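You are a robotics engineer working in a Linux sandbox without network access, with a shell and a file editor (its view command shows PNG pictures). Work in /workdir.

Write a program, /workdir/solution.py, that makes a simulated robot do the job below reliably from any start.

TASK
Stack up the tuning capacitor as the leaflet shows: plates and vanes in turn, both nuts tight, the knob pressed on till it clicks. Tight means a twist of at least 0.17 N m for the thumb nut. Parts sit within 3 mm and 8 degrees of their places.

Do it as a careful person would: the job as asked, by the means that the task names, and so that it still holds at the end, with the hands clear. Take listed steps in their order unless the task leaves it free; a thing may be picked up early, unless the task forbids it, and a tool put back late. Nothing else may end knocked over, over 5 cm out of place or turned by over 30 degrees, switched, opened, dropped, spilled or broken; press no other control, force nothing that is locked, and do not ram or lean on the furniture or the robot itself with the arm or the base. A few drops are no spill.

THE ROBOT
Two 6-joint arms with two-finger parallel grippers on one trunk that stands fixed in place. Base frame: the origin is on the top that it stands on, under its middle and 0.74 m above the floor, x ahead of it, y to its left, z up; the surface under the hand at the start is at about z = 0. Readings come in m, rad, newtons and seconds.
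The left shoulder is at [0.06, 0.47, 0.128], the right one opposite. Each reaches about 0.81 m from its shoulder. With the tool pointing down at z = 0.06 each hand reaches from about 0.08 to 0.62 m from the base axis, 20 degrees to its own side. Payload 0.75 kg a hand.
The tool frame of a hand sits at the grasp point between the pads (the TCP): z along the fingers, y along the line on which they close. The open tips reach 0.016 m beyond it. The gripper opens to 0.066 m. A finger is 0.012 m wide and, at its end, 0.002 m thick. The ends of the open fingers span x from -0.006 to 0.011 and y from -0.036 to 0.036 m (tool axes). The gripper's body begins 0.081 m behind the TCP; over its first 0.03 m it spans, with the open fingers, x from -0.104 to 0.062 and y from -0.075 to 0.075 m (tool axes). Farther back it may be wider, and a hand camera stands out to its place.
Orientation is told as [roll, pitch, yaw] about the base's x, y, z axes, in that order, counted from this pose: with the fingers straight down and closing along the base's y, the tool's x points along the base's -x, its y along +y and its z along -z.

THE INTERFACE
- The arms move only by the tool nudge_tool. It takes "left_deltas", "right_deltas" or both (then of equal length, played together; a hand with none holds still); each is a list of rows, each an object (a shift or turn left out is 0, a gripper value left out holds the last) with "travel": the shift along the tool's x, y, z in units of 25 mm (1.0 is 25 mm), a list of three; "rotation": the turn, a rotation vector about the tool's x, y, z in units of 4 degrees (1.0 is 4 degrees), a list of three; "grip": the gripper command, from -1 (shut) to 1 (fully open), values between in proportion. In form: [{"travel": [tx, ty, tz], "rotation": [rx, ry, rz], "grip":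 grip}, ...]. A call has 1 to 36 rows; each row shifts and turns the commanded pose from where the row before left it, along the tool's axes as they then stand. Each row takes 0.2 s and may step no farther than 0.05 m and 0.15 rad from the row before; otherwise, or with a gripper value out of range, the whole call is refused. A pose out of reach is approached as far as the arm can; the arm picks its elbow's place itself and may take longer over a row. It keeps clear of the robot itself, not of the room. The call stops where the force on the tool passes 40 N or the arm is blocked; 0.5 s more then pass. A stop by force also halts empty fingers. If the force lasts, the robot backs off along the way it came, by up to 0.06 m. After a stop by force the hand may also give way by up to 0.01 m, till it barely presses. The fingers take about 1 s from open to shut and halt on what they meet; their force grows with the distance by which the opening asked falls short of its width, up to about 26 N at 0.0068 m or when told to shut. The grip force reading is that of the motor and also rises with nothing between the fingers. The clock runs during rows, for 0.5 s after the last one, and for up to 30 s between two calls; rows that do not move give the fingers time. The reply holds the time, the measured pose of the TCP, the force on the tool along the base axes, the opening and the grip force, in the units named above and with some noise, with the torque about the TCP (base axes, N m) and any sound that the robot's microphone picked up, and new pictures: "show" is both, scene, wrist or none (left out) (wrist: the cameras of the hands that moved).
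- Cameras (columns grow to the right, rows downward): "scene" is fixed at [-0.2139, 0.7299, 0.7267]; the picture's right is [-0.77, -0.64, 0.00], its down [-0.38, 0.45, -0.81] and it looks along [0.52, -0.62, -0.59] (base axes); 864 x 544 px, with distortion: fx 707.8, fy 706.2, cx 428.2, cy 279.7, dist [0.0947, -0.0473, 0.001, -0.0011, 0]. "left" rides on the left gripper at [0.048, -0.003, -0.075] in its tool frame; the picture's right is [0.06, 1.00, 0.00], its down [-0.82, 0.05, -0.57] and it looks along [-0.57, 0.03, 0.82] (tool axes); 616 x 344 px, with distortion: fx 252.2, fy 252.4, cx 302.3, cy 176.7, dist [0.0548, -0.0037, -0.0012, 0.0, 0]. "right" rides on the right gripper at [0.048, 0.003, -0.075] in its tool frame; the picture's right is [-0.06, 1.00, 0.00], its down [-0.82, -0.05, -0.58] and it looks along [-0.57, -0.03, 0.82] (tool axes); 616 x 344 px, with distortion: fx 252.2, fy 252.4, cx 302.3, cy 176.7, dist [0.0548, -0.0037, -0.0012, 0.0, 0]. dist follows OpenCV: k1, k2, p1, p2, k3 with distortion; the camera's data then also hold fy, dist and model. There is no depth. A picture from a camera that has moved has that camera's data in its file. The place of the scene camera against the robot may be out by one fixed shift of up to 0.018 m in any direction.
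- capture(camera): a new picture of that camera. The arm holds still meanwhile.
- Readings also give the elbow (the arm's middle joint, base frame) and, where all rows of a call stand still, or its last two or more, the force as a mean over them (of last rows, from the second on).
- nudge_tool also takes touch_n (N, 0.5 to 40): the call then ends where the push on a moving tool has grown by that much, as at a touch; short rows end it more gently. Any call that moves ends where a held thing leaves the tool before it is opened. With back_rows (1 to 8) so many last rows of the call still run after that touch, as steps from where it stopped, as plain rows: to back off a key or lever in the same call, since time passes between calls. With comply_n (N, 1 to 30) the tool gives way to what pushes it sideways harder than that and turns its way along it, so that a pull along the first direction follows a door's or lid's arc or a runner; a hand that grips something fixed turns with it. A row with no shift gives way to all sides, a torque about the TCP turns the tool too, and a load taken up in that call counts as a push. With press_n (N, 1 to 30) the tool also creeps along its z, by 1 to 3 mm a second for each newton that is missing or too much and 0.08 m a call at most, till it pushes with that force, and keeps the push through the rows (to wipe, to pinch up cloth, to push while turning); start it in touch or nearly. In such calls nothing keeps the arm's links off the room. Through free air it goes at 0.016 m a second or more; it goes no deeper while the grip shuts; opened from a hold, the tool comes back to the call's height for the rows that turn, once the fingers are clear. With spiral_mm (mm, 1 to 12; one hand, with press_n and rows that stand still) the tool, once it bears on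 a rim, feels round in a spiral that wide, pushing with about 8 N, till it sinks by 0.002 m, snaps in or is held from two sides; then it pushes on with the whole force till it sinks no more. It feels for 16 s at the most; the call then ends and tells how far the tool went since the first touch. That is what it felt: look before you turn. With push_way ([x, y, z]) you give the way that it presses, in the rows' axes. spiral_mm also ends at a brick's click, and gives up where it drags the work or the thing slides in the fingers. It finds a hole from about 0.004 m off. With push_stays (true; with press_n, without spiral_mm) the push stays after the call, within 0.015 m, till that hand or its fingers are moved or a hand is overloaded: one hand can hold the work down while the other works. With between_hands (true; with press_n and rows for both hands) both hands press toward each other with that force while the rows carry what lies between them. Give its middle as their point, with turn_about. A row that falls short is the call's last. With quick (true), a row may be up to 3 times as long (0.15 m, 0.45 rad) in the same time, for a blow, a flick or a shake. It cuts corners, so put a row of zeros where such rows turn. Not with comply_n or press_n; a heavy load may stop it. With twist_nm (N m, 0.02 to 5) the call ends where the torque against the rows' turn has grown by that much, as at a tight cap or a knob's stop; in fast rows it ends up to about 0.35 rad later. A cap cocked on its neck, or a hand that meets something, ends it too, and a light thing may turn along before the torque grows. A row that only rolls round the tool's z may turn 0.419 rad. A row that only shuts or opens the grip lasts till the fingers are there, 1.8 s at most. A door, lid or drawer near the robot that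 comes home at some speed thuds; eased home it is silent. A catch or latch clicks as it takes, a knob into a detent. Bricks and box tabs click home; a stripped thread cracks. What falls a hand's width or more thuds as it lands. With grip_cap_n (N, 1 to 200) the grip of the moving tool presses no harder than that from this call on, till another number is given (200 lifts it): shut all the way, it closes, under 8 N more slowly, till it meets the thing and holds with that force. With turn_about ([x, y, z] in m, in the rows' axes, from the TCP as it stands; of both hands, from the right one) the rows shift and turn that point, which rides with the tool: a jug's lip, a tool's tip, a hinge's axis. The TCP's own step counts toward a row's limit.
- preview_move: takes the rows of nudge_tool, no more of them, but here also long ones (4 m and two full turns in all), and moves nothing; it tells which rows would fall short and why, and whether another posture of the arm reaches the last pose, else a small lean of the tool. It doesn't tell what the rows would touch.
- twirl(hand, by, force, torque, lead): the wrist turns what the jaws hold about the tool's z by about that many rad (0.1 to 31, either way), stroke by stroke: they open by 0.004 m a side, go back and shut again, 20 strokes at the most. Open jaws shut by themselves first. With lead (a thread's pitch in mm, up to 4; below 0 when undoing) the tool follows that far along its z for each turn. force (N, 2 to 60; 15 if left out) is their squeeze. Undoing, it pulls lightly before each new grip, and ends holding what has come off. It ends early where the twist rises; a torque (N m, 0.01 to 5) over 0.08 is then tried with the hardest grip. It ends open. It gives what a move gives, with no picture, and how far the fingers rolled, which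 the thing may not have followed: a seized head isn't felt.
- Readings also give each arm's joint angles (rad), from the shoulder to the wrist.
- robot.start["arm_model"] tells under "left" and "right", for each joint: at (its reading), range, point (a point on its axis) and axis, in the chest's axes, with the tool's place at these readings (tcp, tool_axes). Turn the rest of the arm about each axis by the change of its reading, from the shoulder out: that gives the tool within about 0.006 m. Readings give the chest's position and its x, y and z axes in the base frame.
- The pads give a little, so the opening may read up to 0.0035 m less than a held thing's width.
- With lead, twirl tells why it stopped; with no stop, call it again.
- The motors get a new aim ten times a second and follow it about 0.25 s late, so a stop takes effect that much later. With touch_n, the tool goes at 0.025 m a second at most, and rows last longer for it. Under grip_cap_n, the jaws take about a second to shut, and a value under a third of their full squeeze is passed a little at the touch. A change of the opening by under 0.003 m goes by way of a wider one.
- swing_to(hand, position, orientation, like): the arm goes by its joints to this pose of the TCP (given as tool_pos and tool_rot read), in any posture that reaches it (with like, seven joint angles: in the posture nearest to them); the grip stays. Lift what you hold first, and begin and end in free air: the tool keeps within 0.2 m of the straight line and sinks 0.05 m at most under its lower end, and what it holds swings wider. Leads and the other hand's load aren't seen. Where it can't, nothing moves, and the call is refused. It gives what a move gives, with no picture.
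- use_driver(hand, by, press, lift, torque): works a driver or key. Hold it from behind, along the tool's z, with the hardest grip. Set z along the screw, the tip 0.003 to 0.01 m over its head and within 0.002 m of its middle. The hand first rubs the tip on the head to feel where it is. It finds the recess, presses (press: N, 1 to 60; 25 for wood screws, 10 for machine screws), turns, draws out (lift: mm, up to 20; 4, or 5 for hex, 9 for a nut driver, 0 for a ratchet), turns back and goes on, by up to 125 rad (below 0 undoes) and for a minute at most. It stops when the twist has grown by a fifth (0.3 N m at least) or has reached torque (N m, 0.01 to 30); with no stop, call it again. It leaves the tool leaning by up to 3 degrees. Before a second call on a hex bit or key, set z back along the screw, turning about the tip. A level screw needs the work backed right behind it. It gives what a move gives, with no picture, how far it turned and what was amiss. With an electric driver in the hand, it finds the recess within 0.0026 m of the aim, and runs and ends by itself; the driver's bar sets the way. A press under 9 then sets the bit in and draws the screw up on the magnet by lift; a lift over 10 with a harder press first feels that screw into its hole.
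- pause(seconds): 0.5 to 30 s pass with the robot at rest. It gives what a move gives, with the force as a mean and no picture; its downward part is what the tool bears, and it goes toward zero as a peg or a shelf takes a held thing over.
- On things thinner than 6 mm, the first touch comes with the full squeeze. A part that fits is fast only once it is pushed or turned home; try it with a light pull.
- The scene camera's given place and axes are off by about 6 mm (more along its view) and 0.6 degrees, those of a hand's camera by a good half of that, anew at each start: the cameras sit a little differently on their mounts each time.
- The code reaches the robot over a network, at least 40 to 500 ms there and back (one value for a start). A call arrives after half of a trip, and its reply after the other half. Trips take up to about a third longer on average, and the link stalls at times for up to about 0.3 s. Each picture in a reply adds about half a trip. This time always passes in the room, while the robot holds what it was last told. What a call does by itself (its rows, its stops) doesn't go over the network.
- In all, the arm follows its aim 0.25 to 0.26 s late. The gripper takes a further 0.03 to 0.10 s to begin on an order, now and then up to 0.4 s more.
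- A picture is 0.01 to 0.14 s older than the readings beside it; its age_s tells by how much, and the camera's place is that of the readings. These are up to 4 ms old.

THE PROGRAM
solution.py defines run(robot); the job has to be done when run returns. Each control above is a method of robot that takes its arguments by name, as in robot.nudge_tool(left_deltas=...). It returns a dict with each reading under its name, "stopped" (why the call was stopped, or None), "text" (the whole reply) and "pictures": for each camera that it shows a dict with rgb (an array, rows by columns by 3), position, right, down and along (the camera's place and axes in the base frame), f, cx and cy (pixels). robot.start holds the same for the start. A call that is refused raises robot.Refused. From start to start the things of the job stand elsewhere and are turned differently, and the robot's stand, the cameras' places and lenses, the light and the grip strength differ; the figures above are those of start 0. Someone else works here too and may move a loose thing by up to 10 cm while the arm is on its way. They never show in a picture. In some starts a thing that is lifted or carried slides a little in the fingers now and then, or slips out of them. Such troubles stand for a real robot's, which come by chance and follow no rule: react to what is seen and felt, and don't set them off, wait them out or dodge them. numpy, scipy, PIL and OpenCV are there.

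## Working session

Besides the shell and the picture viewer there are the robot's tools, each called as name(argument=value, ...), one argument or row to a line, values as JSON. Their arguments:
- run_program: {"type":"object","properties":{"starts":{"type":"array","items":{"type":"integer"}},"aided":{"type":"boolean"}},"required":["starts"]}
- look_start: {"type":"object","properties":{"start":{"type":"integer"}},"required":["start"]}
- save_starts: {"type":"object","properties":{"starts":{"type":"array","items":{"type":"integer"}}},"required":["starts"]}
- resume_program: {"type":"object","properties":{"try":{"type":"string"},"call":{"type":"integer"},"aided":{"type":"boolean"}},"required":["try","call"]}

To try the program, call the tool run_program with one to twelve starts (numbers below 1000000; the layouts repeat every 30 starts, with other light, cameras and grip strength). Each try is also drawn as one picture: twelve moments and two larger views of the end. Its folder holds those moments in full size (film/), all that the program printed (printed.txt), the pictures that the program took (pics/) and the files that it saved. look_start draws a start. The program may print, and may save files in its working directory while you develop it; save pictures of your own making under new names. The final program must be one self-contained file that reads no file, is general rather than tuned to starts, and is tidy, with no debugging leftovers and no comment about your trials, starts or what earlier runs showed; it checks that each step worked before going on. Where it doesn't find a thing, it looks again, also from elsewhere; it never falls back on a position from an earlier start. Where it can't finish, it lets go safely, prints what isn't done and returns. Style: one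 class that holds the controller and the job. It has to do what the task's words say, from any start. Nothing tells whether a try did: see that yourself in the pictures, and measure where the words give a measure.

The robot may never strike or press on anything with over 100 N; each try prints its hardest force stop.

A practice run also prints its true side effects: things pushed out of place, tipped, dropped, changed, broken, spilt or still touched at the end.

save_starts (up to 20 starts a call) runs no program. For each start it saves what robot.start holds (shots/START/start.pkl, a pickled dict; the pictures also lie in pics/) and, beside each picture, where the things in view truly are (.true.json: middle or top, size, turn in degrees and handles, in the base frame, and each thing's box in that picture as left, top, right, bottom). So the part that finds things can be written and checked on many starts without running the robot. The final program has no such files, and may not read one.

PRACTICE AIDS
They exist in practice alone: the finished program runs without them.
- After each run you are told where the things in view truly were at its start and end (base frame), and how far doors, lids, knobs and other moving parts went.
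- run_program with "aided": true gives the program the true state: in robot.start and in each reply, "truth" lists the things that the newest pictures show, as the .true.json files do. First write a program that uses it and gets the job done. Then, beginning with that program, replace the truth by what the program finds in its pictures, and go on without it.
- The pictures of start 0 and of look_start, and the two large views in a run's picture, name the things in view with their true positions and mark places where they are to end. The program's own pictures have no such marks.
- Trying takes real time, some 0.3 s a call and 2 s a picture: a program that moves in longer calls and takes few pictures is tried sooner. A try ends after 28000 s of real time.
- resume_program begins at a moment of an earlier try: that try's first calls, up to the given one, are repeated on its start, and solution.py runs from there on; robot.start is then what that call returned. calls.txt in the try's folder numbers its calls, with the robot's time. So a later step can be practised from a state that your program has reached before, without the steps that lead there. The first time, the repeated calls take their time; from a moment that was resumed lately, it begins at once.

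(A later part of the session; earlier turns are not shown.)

```bash
cd /workdir && cat src/a_geom.py src/b_shape.py src/c_view.py
```

```text
"""Stacks up the tuning capacitor: plates and vanes in turn, end plate, collar, two thumb nuts, knob."""
import itertools
from types import SimpleNamespace as Record

import cv2
import numpy as np
from scipy.optimize import least_squares
from scipy.spatial.transform import Rotation

MM = 1e-3
DEG = np.pi / 180
UP = np.array([0.0, 0.0, 1.0])
DOWN = np.diag([-1.0, 1.0, -1.0])
Unfinished = RuntimeError


# ---------------------------------------------------------------- poses (4 x 4 matrices)

def pose(rot=None, pos=(0, 0, 0)):
    out = np.eye(4)
    out[:3, 3] = pos
    if rot is not None:
        out[:3, :3] = rot
    return out


def shift(x=0.0, y=0.0, z=0.0):
    return pose(None, (x, y, z))


def inv(T):
    return pose(T[:3, :3].T, -T[:3, :3].T @ T[:3, 3])


def apply(T, points):
    return np.asarray(points, float) @ T[:3, :3].T + T[:3, 3]


def turn(vector):
    return cv2.Rodrigues(np.asarray(vector, float))[0]


def turn_of(rot):
    return Rotation.from_matrix(rot[:3, :3]).as_rotvec()


def rot_y(angle):
    c, s = np.cos(angle), np.sin(angle)
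    return np.array([[c, 0, s], [0, 1, 0], [-s, 0, c]])


def rot_z(angle):
    c, s = np.cos(angle), np.sin(angle)
    return np.array([[c, -s, 0], [s, c, 0], [0, 0, 1]])


def twist(v):
    return pose(turn(v[3:]), v[:3])


def twist_of(T):
    return np.r_[T[:3, 3], turn_of(T)]


def flat(x, y, yaw, z=0.0):
    return pose(rot_z(yaw), (x, y, z))


def yaw_of(T):
    return np.arctan2(T[1, 0] - T[0, 1], T[0, 0] + T[1, 1])


def tilt_of(T):
    return np.arccos(np.clip(T[2, 2], -1, 1))


def wrap(angle):
    return (angle + np.pi) % (2 * np.pi) - np.pi


def norm(v):
    return float(np.linalg.norm(v))


def unit(v):
    return np.asarray(v, float) / max(norm(v), 1e-12)


def align(a, b):
    """The smallest rotation that takes direction a to direction b."""
    axis = np.cross(a, b)
    return turn(unit(axis) * np.arctan2(norm(axis), np.dot(a, b)))



def between(a, b, share):
    return a @ twist(share * twist_of(inv(a) @ b))


def turned_about(T, point, rot):
    """The pose T, turned by rot (in its own axes) about a point of its own."""
    return T @ pose(rot, point - rot @ point)


# ---------------------------------------------------------------- edge models (built in mm, asked in m)

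def line(a, b, n):
    a, b = np.array(a, float), np.array(b, float)
    return a + ((np.arange(n) + 0.5) / n)[:, None] * (b - a), np.tile(unit(b - a), (n, 1))


def arc(centre, radius, n, a0=0.0, a1=2 * np.pi):
    a = a0 + (a1 - a0) * (np.arange(n) + 0.5) / n
    return centre + radius * np.c_[np.cos(a), np.sin(a)], np.sign(a1 - a0) * np.c_[-np.sin(a), np.cos(a)]


def rectangle(x0, x1, y0, y1, n, m):
    return [line((x0, y0), (x1, y0), n), line((x1, y0), (x1, y1), m),
            line((x1, y1), (x0, y1), n), line((x0, y1), (x0, y0), m)]


def within(x0, x1, y0, y1):
    return lambda x, y: np.minimum(np.minimum(x - x0, x1 - x), np.minimum(y - y0, y1 - y))


def new_shape():
    """A body of slabs and upright rods; an edge row holds point, tangent, side normal and the face it bounds."""
    return Record(edges=np.zeros((0, 10)), slabs=[], rods=[])


def add_rim(shape, curves, z, facing=0):
    for points, tangents in curves:
        zero = np.zeros(len(points))
        rows = np.c_[points, zero + z, tangents, zero, tangents[:, 1], -tangents[:, 0], zero, zero + facing]
        shape.edges = np.vstack([shape.edges, rows])


def add_line(shape, a, b, n):
    shape.edges = np.vstack([shape.edges, np.hstack([*line(a, b, n), np.zeros((n, 4))])])


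def add_slab(shape, curves, z0, z1, inside):
    add_rim(shape, curves, z1, 1)
    add_rim(shape, curves, z0, -1)
    shape.slabs.append((z0, z1, inside))


def add_rod(shape, centre, radius, z0, z1, around, along):
    if around:
        add_rim(shape, [arc(centre, radius, around)], z1, 1)
        add_rim(shape, [arc(centre, radius, around)], z0, -1)
    shape.rods.append((*centre, radius, z0, z1, along))


def hides(shape, points, eye, margin=-0.05):
    """Which points the body covers from eye, when it is grown by margin (mm)."""
    p = points / MM
    d = eye / MM - p
    d[np.abs(d[:, 2]) < 1e-6, 2] = 1e-6
    hidden = np.zeros(len(p), bool)
    for z0, z1, inside in shape.slabs:
        for z in (z0 + 0.1, (z0 + z1) / 2, z1 - 0.1):
            t = (z - p[:, 2]) / d[:, 2]
            hidden |= (t > 0) & (t < 1) & (inside(p[:, 0] + t * d[:, 0], p[:, 1] + t * d[:, 1]) > -margin)
    for x, y, radius, z0, z1, _ in shape.rods:
        ta, tb = (z0 + 0.1 - p[:, 2]) / d[:, 2], (z1 - 0.1 - p[:, 2]) / d[:, 2]
        low, high = np.maximum(np.minimum(ta, tb), 0), np.minimum(np.maximum(ta, tb), 1)
        o = p[:, :2] - (x, y)
        t = np.clip(-(o * d[:, :2]).sum(1) / ((d[:, :2] ** 2).sum(1) + 1e-9), low, high)
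        hidden |= (high > low) & (np.hypot(*(o + t[:, None] * d[:, :2]).T) < radius + margin)
    return hidden


def outline(shape, eye):
    """Edge points, their tangents, and which of them can be seen from eye."""
    e = eye / MM
    to_eye = e - shape.edges[:, :3]
    facing = shape.edges[:, 9]
    seen = [((shape.edges[:, 6:9] * to_eye).sum(1) > 0) | (facing * to_eye[:, 2] > 0) | (facing == 0)]
    points, tangents = [shape.edges[:, :3]], [shape.edges[:, 3:6]]
    for x, y, radius, z0, z1, along in shape.rods:
        distance = max(np.hypot(e[0] - x, e[1] - y), 1e-6)
        for side in (-1, 1):
            a = np.arctan2(e[1] - y, e[0] - x) + side * np.arccos(min(1, radius / distance))
            foot = (x + radius * np.cos(a), y + radius * np.sin(a))
            p, t = line((*foot, z0), (*foot, z1), along)
            points.append(p)
            tangents.append(t)
            seen.append(np.full(along, distance > radius))
    points = np.vstack(points) * MM
    return points, np.vstack(tangents), np.concatenate(seen) & ~hides(shape, points, eye)


POST_X, POST_Y, SHAFT_Y = 48.0, 13.75, -12.21


def base_shape():
    shape = new_shape()
    slab, ceramic = (-78.36, 78.36, -60.78, 60.28), (-61.84, 61.84, -34.12, 37.57)
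    add_slab(shape, rectangle(*slab, 40, 30), 10.3, 16.1, within(*slab))
    add_slab(shape, rectangle(*ceramic, 40, 24), 16.1, 22.8, within(*ceramic))
    add_rim(shape, rectangle(-50.1, 50.1, -57.4, -41.1, 24, 6), 16.3)
    for side in (-1, 1):
        add_rod(shape, (side * POST_X, POST_Y), 2.82, 22.8, 90.2, 0, 20)
        add_rim(shape, [arc((side * POST_X, POST_Y), 2.82, 12)], 22.8, -1)
        add_rim(shape, [arc((side * POST_X, POST_Y), 2.1, 12)], 91.8)
    half = 3.93
    add_rod(shape, (0, SHAFT_Y), half, 22.8, 70, 0, 0)
    add_rod(shape, (0, SHAFT_Y), 2.89, 72, 100, 0, 12)
    add_rim(shape, rectangle(-half, half, SHAFT_Y - half, SHAFT_Y + half, 3, 3), 22.8, -1)
    for x in (-half, half):
        for y in (SHAFT_Y - half, SHAFT_Y + half):
            add_line(shape, (x, y, 26), (x, y, 66), 10)
    return shape


def plate_shape():
    """The notched plate; its origin lies midway between the feet of its two bosses."""
    shape = new_shape()
    front, back, radius, notch = -22.62, 21.72, 15.83, (0, -23.17)
    a = np.arcsin((front - notch[1]) / radius)
    x = radius * np.cos(a)
    curves = [line((-58, front), (-x, front), 16), arc(notch, radius, 20, np.pi - a, a),
              line((x, front), (58, front), 16), *rectangle(-58, 58, front, back, 40, 16)[1:]]
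    sheet = within(-58, 58, front, back)
    add_slab(shape, curves, 3.2, 4.3, lambda u, v: np.minimum(sheet(u, v), np.hypot(u, v - notch[1]) - radius))
    for side in (-1, 1):
        add_rod(shape, (side * POST_X, 0), 8, 4.3, 12, 24, 3)
        add_rim(shape, [arc((side * POST_X, 0), 3.34, 14)], 12)
    return shape


def vane_shape():
    shape = new_shape()
    curves = [arc((0, 0), 40, 50, -np.pi / 2, np.pi / 2), line((0, 40), (0, 11.9), 12), line((0, -11.9), (0, -40), 12)]
    add_slab(shape, curves, 8.6, 10, lambda u, v: np.minimum(u, 40 - np.hypot(u, v)))
    add_rod(shape, (0, 0), 11.9, 0, 12, 32, 3)
    add_rim(shape, rectangle(-4.39, 4.39, -4.39, 4.39, 4, 4), 12)
    return shape


def end_plate_shape():
    """The ceramic end plate; its origin lies midway under its two post holes."""
    shape = new_shape()
    body = (-60, 60, -40, 14)
    add_slab(shape, rectangle(*body, 40, 18), 0, 8, within(*body))
    for centre in ((-POST_X, 0), (POST_X, 0), (0, SHAFT_Y - POST_Y)):
        add_rim(shape, [arc(centre, 3.65, 12)], 8)
        add_rim(shape, [arc(centre, 3.65, 12)], 0)
    return shape


def round_shape(radius, height, bore):
    shape = new_shape()
    add_rod(shape, (0, 0), radius, 0, height, 40, 4)
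    for z in (0, height) if bore else ():
        add_rim(shape, [arc((0, 0), bore, 14)], z)
    return shape


def nut_shape():
    """The knurled disc of a thumb nut; its flank mirrors the mat, so its lower rim counts for less."""
    shape = new_shape()
    add_rod(shape, (0, 0), 12.05, 3, 13, 0, 3)
    add_rim(shape, [arc((0, 0), 12.05, 44)], 13, 1)
    add_rim(shape, [arc((0, 0), 12.05, 18)], 3, -1)
    add_rim(shape, [arc((0, 0), 3.33, 18)], 13)
    return shape


def finger_shape(width):
    """The sharp edges of both fingers, in the tool frame."""
    shape = new_shape()
    outer, inner = (7.95, 0.08, 17.5), (-2.24, -0.09, 17.05)
    for side in (-1, 1):
        for a, b, n in ((outer, inner, 10), (inner, (-21.26, 5.22, -35), 30), (outer, (16.09, 20.02, -25), 30)):
            add_line(shape, *((x, side * (y + width / 2 / MM), z) for x, y, z in (a, b)), n)
    return shape


# ---------------------------------------------------------------- pictures, and fitting edge models to them

def view_of(picture):
    """A picture with its lens, its camera's pose T, and the mask of what is clear to see."""
    rgb = np.ascontiguousarray(picture['rgb'], np.uint8)
    u, _, vt = np.linalg.svd(np.array([picture['right'], picture['down'], picture['along']], float).T)
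    clear = np.zeros(rgb.shape[:2], np.uint8)
    clear[4:-3, 3:-3] = 1
    return Record(rgb=rgb, image=rgb.astype(np.float32), clear=clear, responses=None,
                  f=np.array([picture['f'], picture.get('fy', picture['f'])], float),
                  c=np.array([picture['cx'], picture['cy']], float),
                  k=np.array(picture.get('dist', np.zeros(5)), float), T=pose(u @ vt, picture['position']))


def project(view, points):
    """Pixels of points that are given in the camera's frame."""
    z = np.maximum(points[..., 2], 1e-3)
    x, y = points[..., 0] / z, points[..., 1] / z
    r = np.minimum(x * x + y * y, 2.5)
    k1, k2, p1, p2, k3 = view.k
    g = 1 + r * (k1 + r * (k2 + r * k3))
    return np.stack([x * g + 2 * p1 * x * y + p2 * (r + 2 * x * x),
                     y * g + p1 * (r + 2 * y * y) + 2 * p2 * x * y], -1) * view.f + view.c


def ray(view, pixel):
    lens = np.array([[view.f[0], 0, view.c[0]], [0, view.f[1], view.c[1]], [0, 0, 1]])
    return np.r_[cv2.undistortPoints(np.array(pixel, float).reshape(1, 1, 2), lens, view.k).ravel(), 1]


def shows(view, pixels):
    h, w = view.clear.shape
    p = np.clip(np.rint(pixels), 0, (w - 1, h - 1)).astype(int)
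    return view.clear[p[..., 1], p[..., 0]] > 0


def contrast(difference):
    """Size of a colour difference, with hue counting for more than brightness."""
    grey = (difference[..., 0] + difference[..., 1] + difference[..., 2]) / 3
    hue = sum((difference[..., i] - grey) ** 2 for i in range(3))
    return np.sqrt(grey ** 2 + 2 * hue)


def seen_edges(view, shape, T, covers=()):
    """The edge points of shape at T (camera frame) that nothing hides, with their pixels and normals."""
    points, tangents, seen = outline(shape, inv(T)[:3, 3])
    placed = apply(T, points)
    for other, where in covers:
        back = inv(where)
        seen &= ~hides(other, apply(back, placed), back[:3, 3], 0.6)
    pixels = project(view, placed)
    seen &= shows(view, pixels) & (placed[:, 2] > 0.02)
    along = project(view, placed + tangents @ T[:3, :3].T * 1e-4) - pixels
    along /= np.linalg.norm(along, axis=1)[:, None] + 1e-9
    return points[seen], pixels[seen], np.c_[along[seen, 1], -along[seen, 0]]


def find_edges(view, pixels, normals, reach, spread):
    """Distance along each normal to the likeliest edge, and that edge's contrast (0: none)."""
    s = np.arange(-reach - 1, reach + 1.01, 0.5)
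    middle = pixels[:, None] + normals[:, None] * s[None, :, None]
    profiles = []
    for side in (-1, 0, 1):
        grid = (middle + side * (normals[:, ::-1] * (1, -1))[:, None]).astype(np.float32)
        profiles.append(cv2.remap(view.image, grid[..., 0], grid[..., 1], cv2.INTER_CUBIC,
                                  borderMode=cv2.BORDER_REPLICATE))
    mean = sum(profiles) / 3
    across = contrast(mean[:, 2:] - mean[:, :-2])
    sideways = contrast(profiles[2] - profiles[0])[:, 2:-2] / 2
    a, b, c = across[:, :-2], across[:, 1:-1], across[:, 2:]
    s = s[2:-2]
    merit = ((b >= a) & (b > c) & (b > 3) & (sideways < 0.6 * b)) * np.sqrt(b) * np.exp(-0.5 * (s / spread) ** 2)
    i = merit.argmax(1)
    k = np.arange(len(pixels))
    a, b, c = a[k, i], b[k, i], c[k, i]
    offset = s[i] + np.clip(0.25 * (a - c) / np.minimum(a - 2 * b + c, -1e-6), -0.3, 0.3)
    return offset, b * (merit[k, i] > 0)


NUDGES = np.array([twist(d) for d in np.eye(6) * 1e-5])


def fit_shape(view, shape, T, sigma, reaches=(4, 3, 2, 2, 1.5), covers=(), prior=None):
    """Fits the pose T (camera frame); sigma tells how far it may stray from prior, in the body's axes.

    Gives the pose, the share of its edges that were found, their number, and what they tell of the pose.
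    """
    prior = T if prior is None else prior
    stiffness = np.diag(1 / np.asarray(sigma, float) ** 2)
    information = np.zeros((6, 6))
    for reach in reaches:
        points, pixels, normals = seen_edges(view, shape, T, covers)
        if len(points) < 8:
            break
        offset, strength = find_edges(view, pixels, normals, np.ceil(reach), 0.6 * reach)
        steps = project(view, np.array([apply(T @ nudge, points) for nudge in NUDGES]))
        J = ((steps - pixels) * normals).sum(2).T / 1e-5
        stray = twist_of(inv(prior) @ T)
        x = np.zeros(6)
        for scale in (0.6 * reach, 0.35 * reach, 0.25 * reach):
            w = np.minimum(strength / 15, 1) / (1 + ((offset - J @ x) / scale) ** 2) ** 2 / (0.4 + scale) ** 2
            information = J.T @ (w[:, None] * J)
            x = np.linalg.solve(information + stiffness, J.T @ (w * offset) - stiffness @ stray)
        T = T @ twist(x)
    points, pixels, normals = seen_edges(view, shape, T, covers)
    if len(points) < 8:
        return Record(T=T, score=0.0, count=0, information=np.zeros((6, 6)))
    offset, strength = find_edges(view, pixels, normals, 2, 1)
    score = np.mean(np.minimum(strength / 8, 1) * np.exp(-0.5 * (offset / 0.7) ** 2))
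    return Record(T=T, score=float(score), count=len(points), information=information)


def edge_responses(view):
    """For eight directions: how well each pixel lies on an edge with that normal."""
    if view.responses is None:
        smooth = cv2.GaussianBlur(view.image, (0, 0), 0.8)
        gx, gy = (cv2.Sobel(smooth, cv2.CV_32F, *d, scale=1 / 8) for d in ((1, 0), (0, 1)))
        strengths = [contrast(gx * np.float32(np.cos(a)) + gy * np.float32(np.sin(a)))
                     for a in np.arange(8) * np.pi / 8]
        peak = np.max(strengths, 0)
        crest = peak / (cv2.dilate(peak, np.ones((3, 3))) + 1e-3)
        weight = peak ** 2 / (peak ** 2 + 25) * crest ** 2
        maps = [cv2.GaussianBlur(weight * (s / (peak + 1e-3)) ** 8, (0, 0), 1.2) for s in strengths]
        maps = np.array([np.minimum(2 * m, 1) for m in maps])
        view.responses = np.where(view.clear > 0, maps - 0.5 * maps.mean(0), 0.15).astype(np.float32)
    return view.responses


def search(view, shape, guesses, span, keep=4, covers=()):
    """Slides each guessed pose up to span pixels over the picture; gives the best ones, moved there."""
    span = int(np.ceil(span))
    padded = np.pad(edge_responses(view), ((0, 0), (span, span), (span, span)), constant_values=0.15)
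    windows = np.lib.stride_tricks.sliding_window_view(padded, (2 * span + 1, 2 * span + 1), (1, 2))
    found = []
    for T in guesses:
        points, pixels, normals = seen_edges(view, shape, T, covers)
        if len(points) < 12:
            continue
        thin = slice(None, None, 1 + len(points) // 200)
        p = np.rint(pixels[thin]).astype(int)
        bins = np.rint(np.arctan2(normals[thin, 1], normals[thin, 0]) / np.pi * 8).astype(int) % 8
        scores = windows[bins, p[:, 1], p[:, 0]].mean(0)
        row, column = np.unravel_index(scores.argmax(), scores.shape)
        middle = apply(T, points).mean(0)
        moved = ray(view, project(view, middle) + (column - span, row - span))
        found.append((scores[row, column], pose(align(unit(middle), unit(moved))) @ T))
    found.sort(key=lambda item: -item[0])
    return [T for _, T in found[:keep]]
```

```bash
cd /workdir && cat src/d_arm.py src/e_parts.py src/f_calib.py src/g_map.py
```

```text
# ---------------------------------------------------------------- kinematics

UPPER_ARM, FOREARM, HAND = np.array([0.05955, 0.0, 0.3]), 0.3, 0.19975
LOWEST = np.array([-2.9, -0.75, 0.5, -2.0, 0.3, -2.93])
HIGHEST = np.array([2.9, 1.2, 2.95, 2.0, 2.15, 2.93])
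DROOP = np.array([0.0, 2.7, 2.6, 16.0, 12.0, 0.0]) * 1e-3
LAG = np.array([4.7, 10.5, 7.5, 1.6, 2.2, 6.7]) * 1e-3


def forward(shoulder, q):
    upper = rot_z(q[0]) @ rot_y(q[1])
    fore = upper @ rot_y(q[2])
    tool = fore @ rot_z(q[3]) @ rot_y(q[4]) @ rot_z(q[5])
    return pose(tool, shoulder + upper @ UPPER_ARM + fore[:, 2] * FOREARM + tool[:, 2] * HAND)


def inverse(shoulder, T):
    """The joint angles, elbow up, that put the tool at T; None if it is out of reach."""
    wrist = T[:3, 3] - HAND * T[:3, 2] - shoulder
    length, bend = norm(UPPER_ARM), np.arctan2(UPPER_ARM[0], UPPER_ARM[2])
    cosine = (wrist @ wrist - length ** 2 - FOREARM ** 2) / (2 * length * FOREARM)
    if abs(cosine) > 1:
        return None
    elbow = np.arccos(cosine)
    waist = np.arctan2(wrist[1], wrist[0])
    lift = (np.arctan2(np.hypot(wrist[0], wrist[1]), wrist[2])
            - np.arctan2(FOREARM * np.sin(elbow), length + FOREARM * cosine) - bend)
    w = (rot_z(waist) @ rot_y(lift + elbow + bend)).T @ T[:3, :3]
    return np.array([waist, lift, elbow + bend, np.arctan2(w[1, 2], w[0, 2]),
                     np.arccos(np.clip(w[2, 2], -1, 1)), np.arctan2(w[2, 1], -w[2, 0])])


def weight_torques(q):
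    """What the arm's own weight loads each joint with, roughly, in N m."""
    upper = rot_y(q[1])
    fore = upper @ rot_y(q[2])
    hand = fore @ rot_z(q[3]) @ rot_y(q[4])
    elbow, tip = upper @ UPPER_ARM, 0.08 * hand[:, 2]
    beyond = 0.5 * 0.15 * fore[0, 2] + 0.3 * fore[0, 2] + tip[0]
    lever = np.array([-tip[1], tip[0], 0])
    return 9.81 * np.array([0, 1.98 * elbow[0] + beyond, beyond, lever @ fore[:, 2], lever @ hand[:, 1], 0])


def stand(errors):
    return pose(turn((errors[18], errors[19], 0)), (0, 0, errors[20]))


def true_tool(arm, q, errors=None):
    """Where the tool truly is at the readings q; errors: joint offsets, sag, the camera's seat, the trunk's stand."""
    errors = arm.errors if errors is None else errors
    return stand(errors) @ forward(arm.shoulder, q + errors[:6] + errors[6:12] * weight_torques(q))


def camera_seat(arm, errors=None):
    errors = arm.errors if errors is None else errors
    return twist(errors[12:18]) @ arm.seat


def readings_for(arm, T):
    """The joint readings at which the tool truly is at T; None if it cannot get there."""
    true = inverse(arm.shoulder, inv(stand(arm.errors)) @ T)
    if true is None:
        return None
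    q = true - arm.errors[:6]
    q = q - arm.errors[6:12] * weight_torques(q)
    return q if np.all(q > LOWEST) and np.all(q < HIGHEST) else None


def read_pose(reply, hand):
    return pose(Rotation.from_euler('xyz', reply[hand + '_tool_rot']).as_matrix() @ DOWN, reply[hand + '_tool_pos'])


def rows_between(poses):
    """The rows of nudge_tool that lead through these poses."""
    steps = [twist_of(inv(a) @ b) for a, b in zip(poses, poses[1:])]
    return [{'travel': (step[:3] / 0.025).tolist(), 'rotation': (step[3:] / (4 * DEG)).tolist()} for step in steps]


def joint_steps(shoulder, a, b, stride, sweep):
    """Joint angles evenly spaced from a to b, so that the tool steps at most stride (m) and sweep (rad)."""
    probes = [forward(shoulder, q) for q in np.linspace(a, b, 9)]
    steps = np.array([twist_of(inv(one) @ other) for one, other in zip(probes, probes[1:])])
    need = 8 * max(np.linalg.norm(steps[:, :3], axis=1).max() / stride, np.linalg.norm(steps[:, 3:], axis=1).max() / sweep)
    return list(np.linspace(a, b, int(np.ceil(need + 1e-9)) + 1)[1:])


# ---------------------------------------------------------------- the parts, their grips and their seats

TIP = 17.3 * MM
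POST_TOP, SHAFT_TOP, SQUARE_TOP, DECK, PITCH = 91.8 * MM, 102 * MM, 71 * MM, 22.8 * MM, 12 * MM


def grip_at(x, y, heading, width, tips, touch, cost=0.0):
    """A grip from above (mm): the tool's x along heading, the tips at one height and the contact at another."""
    return Record(T=pose(rot_z(heading + np.pi) @ DOWN, (x * MM, y * MM, tips * MM + TIP)), width=width * MM,
                  contact=TIP - (touch - tips) * MM, cost=cost)


def kind_of(name, shape, grips, holes=((0, 0),), **traits):
    """A kind of part: how it looks, how it is gripped, where its holes are and how it wants handling."""
    points = shape.edges[:, :3] * MM
    middle = (points.min(0) + points.max(0)) / 2
    usual = dict(round=False, least_score=0.45, most_lean=13 * DEG, aim_within=0.002, press=0.001,
                 plunge=0.017, started=0.004)
    return Record(name=name, shape=shape, points=points, middle=middle, grips=grips,
                  radius=np.linalg.norm(points - middle, axis=1).max(),
                  holes=np.array([(x, y, 0) for x, y in holes]) * MM, **{**usual, **traits})


def round_kind(name, shape, width, tips, touch, **traits):
    grips = [grip_at(0, 0, a, width, tips, touch) for a in np.arange(16) * np.pi / 8]
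    return kind_of(name, shape, grips, round=True, aim_within=0.0012, **traits)


def strip_grips(y, width, touch, places):
    """Grips across a plate; those from which the camera sees both holes cost least."""
    return [grip_at(side * x, y, heading, width, 0, touch, 0.3 * rank + 0.8 * (side * np.cos(heading) < 0))
            for rank, x in enumerate(places) for side in (-1, 1) for heading in (0, np.pi)]


POSTS = ((-POST_X, 0), (POST_X, 0))
PITCHES = np.array([0, -8, 8, -18, 18, -30, 30, -45, 45, -62, 62]) * DEG
BASE = kind_of('base', base_shape(), [])
PLATE = kind_of('plate', plate_shape(), strip_grips(-0.45, 44.3, 3.7, (36, 27, 45)), POSTS, press=0.003)
END_PLATE = kind_of('end plate', end_plate_shape(), strip_grips(-13, 54, 4, (26, 36, 14, 45)), POSTS)
VANE = kind_of('vane', vane_shape(), [grip_at(14 * np.cos(a), 14 * np.sin(a), a + side * np.pi / 2, 51.9, 3.5, 9.3, abs(a) / 2)
                                      for a in np.arange(-60, 61, 15) * DEG for side in (-1, 1)])
COLLAR = round_kind('collar', round_shape(9, 10, 3.3), 18, 1.5, 6)
NUT = round_kind('thumb nut', nut_shape(), 24.8, 3, 8, most_lean=5 * DEG, plunge=0.012, started=-0.002)
KNOB = round_kind('knob', round_shape(18.7, 20, 0), 37.4, 6, 13, most_lean=6 * DEG, started=0.002)


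def new_part(kind, T, score=0.0, spread=None):
    return Record(kind=kind, T=T, score=score, spread=spread, view=None, tried=[])


def lowest_point(part):
    return apply(part.T, part.kind.points)[:, 2].min() - (0.003 if part.kind is NUT else 0.0032 if part.kind is PLATE else 0)


def fingertips(width):
    return np.array([(x, side * width / 2, TIP) for x in (-0.0025, 0.008) for side in (-1, 1)])


def assembly_steps():
    """What goes on, in the leaflet's order: the kind, its seat in the base's frame, and the top of its pins."""
    posts, shaft = (0, POST_Y * MM), (0, SHAFT_Y * MM)
    steps = []
    for level in range(4):
        steps.append(Record(kind=PLATE, seat=shift(*posts, DECK + level * PITCH), mouth=POST_TOP))
        steps.append(Record(kind=VANE, seat=shift(*shaft, DECK + level * PITCH), mouth=SHAFT_TOP))
    top = DECK + 4 * PITCH
    steps.append(Record(kind=END_PLATE, seat=shift(*posts, top), mouth=POST_TOP))
    steps.append(Record(kind=COLLAR, seat=shift(*shaft, top + 8 * MM), mouth=SHAFT_TOP))
    for side in (-1, 1):
        steps.append(Record(kind=NUT, seat=shift(side * POST_X * MM, POST_Y * MM, top + 8 * MM), mouth=POST_TOP))
    steps.append(Record(kind=KNOB, seat=shift(*shaft, top + 18 * MM), mouth=SHAFT_TOP))
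    return steps


def pin_points():
    """Points along the axes of the posts and the shaft, in the base's frame."""
    pins = ((-POST_X, POST_Y, POST_TOP), (POST_X, POST_Y, POST_TOP), (0, SHAFT_Y, SHAFT_TOP))
    return np.vstack([np.linspace((x * MM, y * MM, DECK), (x * MM, y * MM, top - 2 * MM), 16) for x, y, top in pins])


PINS = pin_points()


# ---------------------------------------------------------------- the robot's own bulk

def hand_gap(T, width, points):
    """How near the fingers and the body of a hand at T come to these points."""
    x, y, z = (apply(inv(T), points) / MM).T
    y = np.abs(y) - width / 2 / MM
    levels = (-81, -52, -38, 17.3)
    finger = np.maximum.reduce([np.interp(z, levels, (-22, -28, -22.5, -2.5)) - x,
                                x - np.interp(z, levels, (22, 26, 29, 8)),
                                y - np.interp(z, levels, (29, 29, 27, 2)), -y, z - 17.3])
    rail = np.maximum.reduce([np.abs(x) - 26, np.abs(y + width / 2 / MM) - 75, z + 78])
    camera = np.sqrt((x - 50) ** 2 + (y + width / 2 / MM) ** 2 + (z + 80) ** 2) - 14
    return np.minimum.reduce([finger, rail, camera]).min() * MM


def hand_spheres(width):
    """Centres and radii in the tool frame; the first eight are the fingers."""
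    w = width / 2 / MM
    fingers = [(x, side * (w + y), z, r) for side in (-1, 1)
               for x, y, z, r in ((3, 1, 12, 7), (3, 7, -12, 16), (-9, 14, -48, 21), (11, 14, -43, 20))]
    body = [(0, -52, -94, 30), (0, 0, -94, 30), (0, 52, -94, 30), (50, 0, -80, 14), (-83, 0, -122, 32),
            (0, 0, -135, 34), (0, 0, -170, 36), (0, 0, -200, 38)]
    return np.array(fingers + body) * MM


def link_spheres(arm, q):
    """Centres and radii of the forearm, the elbow and the upper arm's corner, in the base frame."""
    q = q + arm.errors[:6]
    upper = rot_z(q[0]) @ rot_y(q[1])
    elbow, along = arm.shoulder + upper @ UPPER_ARM, (upper @ rot_y(q[2]))[:, 2]
    return np.array([(*(elbow + s * along), 0.04) for s in (0, 0.08, 0.16, 0.24)]
                    + [(*(arm.shoulder + 0.3 * upper[:, 2]), 0.05)])


def outside(*depths):
    """Distance from a body, given the distances beyond each of its bounding faces."""
    depths = np.array(depths)
    return np.linalg.norm(np.maximum(depths, 0), axis=0) + np.minimum(depths.max(0), 0)


def beyond_column(points, centre, radius, height):
    return outside(np.hypot(*(points[:, :2] - centre[:2]).T) - radius, points[:, 2] - height)


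def beyond_rod(points, a, b, radius):
    share = np.clip((points - a) @ (b - a) / ((b - a) @ (b - a)), 0, 1)
    return np.linalg.norm(points - a - share[:, None] * (b - a), axis=1) - radius


LEAFLET_HALF, LEAFLET_DEPTH, LEAFLET_HEIGHT = 0.21, 0.0965, 0.265


def beyond_leaflet(points, T):
    depth, side, z = np.abs(apply(inv(T), points)).T
    face = (depth * LEAFLET_HEIGHT + (z - LEAFLET_HEIGHT) * LEAFLET_DEPTH) / np.hypot(LEAFLET_HEIGHT, LEAFLET_DEPTH)
    return outside(side - LEAFLET_HALF, face, z - LEAFLET_HEIGHT)


def beyond_base(points, T):
    local = apply(inv(T), points)
    x, y, z = local.T
    return np.minimum.reduce([outside(np.abs(x) - 0.079, np.abs(y) - 0.061, z - DECK),
                              outside(np.abs(x) - 0.061, np.abs(y + 0.007) - 0.046, z - 0.093),
                              beyond_column(local, (0, SHAFT_Y * MM), 0.019, 0.112)])


# ---------------------------------------------------------------- calibration

ERROR_SPREAD = np.r_[[0.03] * 6, 1e-4, 0.002, 0.002, 0.008, 0.008, 1e-4, [0.003] * 3, [0.004] * 3]
STAND_SPREAD = np.array([0.004, 0.012, 0.002])
FLAT_SPREAD = np.array([0.1, 0.1, 0.0003, 0.001, 0.001, 0.5])


def covariance(fit, slack):
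    """The uncertainty of a fit in the body's axes, widened by slack for what the edges do not tell."""
    return np.linalg.inv(fit.information / 2 + np.diag([1e3] * 3 + [4] * 3)) + np.diag(np.square(slack))


def adjust(arms, sightings, marks):
    """Finds the arms' errors and the poses of the marks that best explain the sightings of marks and fingers."""
    def unpack(x):
        return ({arm.hand: np.r_[e, x[36:39]] for arm, e in zip(arms, x[:36].reshape(2, 18))},
                [flat(*T[:2, 3], yaw_of(T)) @ twist(d) for T, d in zip(marks, x[39:].reshape(-1, 6))])

    def misfit(x):
        errors, placed = unpack(x)
        seats = {arm.hand: camera_seat(arm, errors[arm.hand]) for arm in arms}
        out = [x / spread]
        for s in sightings:
            seen = seats[s.arm.hand] @ s.T
            if s.mark is not None:
                seen = inv(placed[s.mark]) @ true_tool(s.arm, s.q, errors[s.arm.hand]) @ seen
            r = s.weight @ twist_of(seen)
            out.append(r / (1 + r @ r / 30) ** 0.25)
        return np.concatenate(out)

    spread = np.r_[ERROR_SPREAD, ERROR_SPREAD, STAND_SPREAD, np.tile(FLAT_SPREAD, len(marks))]
    start = np.r_[arms[0].errors[:18], arms[1].errors, np.zeros(6 * len(marks))]
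    errors, placed = unpack(least_squares(misfit, start, x_scale=np.minimum(spread, 0.01), ftol=1e-4, max_nfev=25).x)
    for arm in arms:
        arm.errors = errors[arm.hand]
    return placed


def sighting_of(view, fit, mark, slack):
    weight = np.linalg.cholesky(np.linalg.inv(covariance(fit, slack))).T
    return Record(arm=view.arm, q=view.q, T=fit.T, mark=mark, weight=weight)


def mask_fingers(view, seat, width):
    corners = np.array([(7.95, 0, 17.5), (-2.24, 0, 17.05), (-21.26, 5.22, -35), (-27, 7, -50), (-30, 90, -60),
                        (18.6, 90, -31.5), (18.6, 50, -31.5), (18.0, 23, -31), (16.09, 20.02, -25)]) * MM
    hidden = np.zeros_like(view.clear)
    for side in (-1, 1):
        pixels = project(view, apply(inv(seat), (corners + (0, width / 2, 0)) * (1, side, 1)))
        cv2.fillPoly(hidden, [np.rint(pixels).astype(np.int32)], 1)
    view.clear[cv2.dilate(hidden, np.ones((7, 7), np.uint8)) > 0] = 0
    view.responses = None


def best_fit(view, shape, guesses, span, sigma, covers=(), keep=5):
    """The best of the fits that start from the most promising of these guesses (camera frame)."""
    fits = [fit_shape(view, shape, T, sigma, (5, 4, 3, 2, 2, 1.5), covers)
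            for T in search(view, shape, guesses, span, keep, covers)]
    return max(fits, key=lambda fit: fit.score * min(fit.count, 40), default=None)


def plainer(plain, free):
    """A round thing's lean is hard to see: the fit with the lean as expected wins unless it is clearly worse."""
    return plain if free is None or plain is not None and plain.score > free.score - 0.09 else free


def placed_fit(view, kind, fit):
    """A fit in the base frame, with its uncertainty in the base's axes; small things are unsure in depth."""
    T = view.T @ fit.T
    both = np.kron(np.eye(2), T[:3, :3])
    depth = np.r_[T[:3, 3] - view.T[:3, 3], 0, 0, 0] * 0.00015 / kind.radius
    spread = both @ covariance(fit, [0.0004] * 3 + [0.004] * 3) @ both.T + np.outer(depth, depth)
    return Record(T=T, spread=spread, score=fit.score)


def fuse(kind, a, b):
    """The pose that agrees best with two fits of the same part; the later one, b, if they disagree."""
    rot = align(a.T[:3, 2], b.T[:3, 2]) if kind.round else b.T[:3, :3] @ a.T[:3, :3].T
    step = np.r_[b.T[:3, 3] - a.T[:3, 3], turn_of(rot)]
    weighed = np.linalg.solve(a.spread + b.spread, step)
    if step @ weighed > 60:
        return b
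    step = a.spread @ weighed
    return Record(T=pose(turn(step[3:]) @ a.T[:3, :3], a.T[:3, 3] + step[:3]), score=max(a.score, b.score),
                  spread=a.spread @ np.linalg.solve(a.spread + b.spread, b.spread))


# ---------------------------------------------------------------- the table from above

CELL = 0.003
GRID = np.stack(np.meshgrid(np.arange(0, 0.84, CELL), np.arange(-0.78, 0.78, CELL), 0.0, indexing='ij'), -1)[:, :, 0]
SURVEY = ((0.22, 0.4, -2.62), (0.38, 0.4, -2.62), (0.3, 0.1, -1.05), (0.45, 0.4, 0.52), (0.38, 0.4, 1.05), (0.38, 0.2, 2.09))


def mat_mask(view):
    """The pixels that show the bare green mat."""
    smooth = cv2.blur(view.image, (3, 3)) + 4
    chroma = np.log(smooth[..., 1:2] / smooth[..., ::2])
    green = (chroma.sum(-1) > 0.22) & (chroma[..., 0] > 0.05) & (chroma[..., 1] > -0.05) & (view.clear > 0)
    if green.sum() < 300:
        return np.zeros_like(green)
    return (np.linalg.norm(chroma - np.median(chroma[green], 0), axis=-1) < 0.15) & (view.clear > 0)


def mat_at(view, points, within_reach=0.6):
    """For points in the base frame: 1 where the view shows mat, -1 where it shows something else, 0 if unseen."""
    local = apply(inv(view.T), points)
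    pixels = project(view, local)
    column, row = np.moveaxis(np.clip(np.rint(pixels), 0, np.subtract(view.clear.shape[::-1], 1)).astype(int), -1, 0)
    seen = (view.clear[row, column] > 0) & (local[..., 2] > 0.03) & (np.linalg.norm(local, axis=-1) < within_reach)
    return seen * (2 * view.mat[row, column].astype(int) - 1)


def fit_leaflet(views):
    """The leaflet's pose: its face hides the mat, which shows just outside of it."""
    def rim(margin):
        side, rise = np.linspace(-1, 1, 17) * (LEAFLET_HALF - 0.01), np.linspace(0.05, 0.9, 8)
        edges = [np.c_[LEAFLET_DEPTH * (rise - 1), 0 * rise + s * (LEAFLET_HALF + margin), LEAFLET_HEIGHT * rise] for s in (-1, 1)]
        return np.vstack([np.c_[0 * side - LEAFLET_DEPTH - margin, side, 0 * side], *edges])

    inner, outer = np.vstack([rim(-0.004), rim(-0.02)]), np.vstack([rim(0.004), rim(0.012)])
    best = np.array([0.6, 0.0, 0.0])
    for step, count in ((0.016, 11), (0.006, 4), (0.002, 3)):
        steps = np.arange(-count, count + 1) * step
        trials = best + np.array(list(itertools.product(steps, steps, np.array([-2.5, 0, 2.5]) * step)))
        inside, beside = (np.array([apply(flat(*trial), points) for trial in trials]) for points in (inner, outer))
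        scores = sum((mat_at(v, beside) > 0).sum(1) - 1.5 * (mat_at(v, inside) > 0).sum(1) for v in views)
        best = trials[np.argmax(scores)]
    return flat(*best)
```

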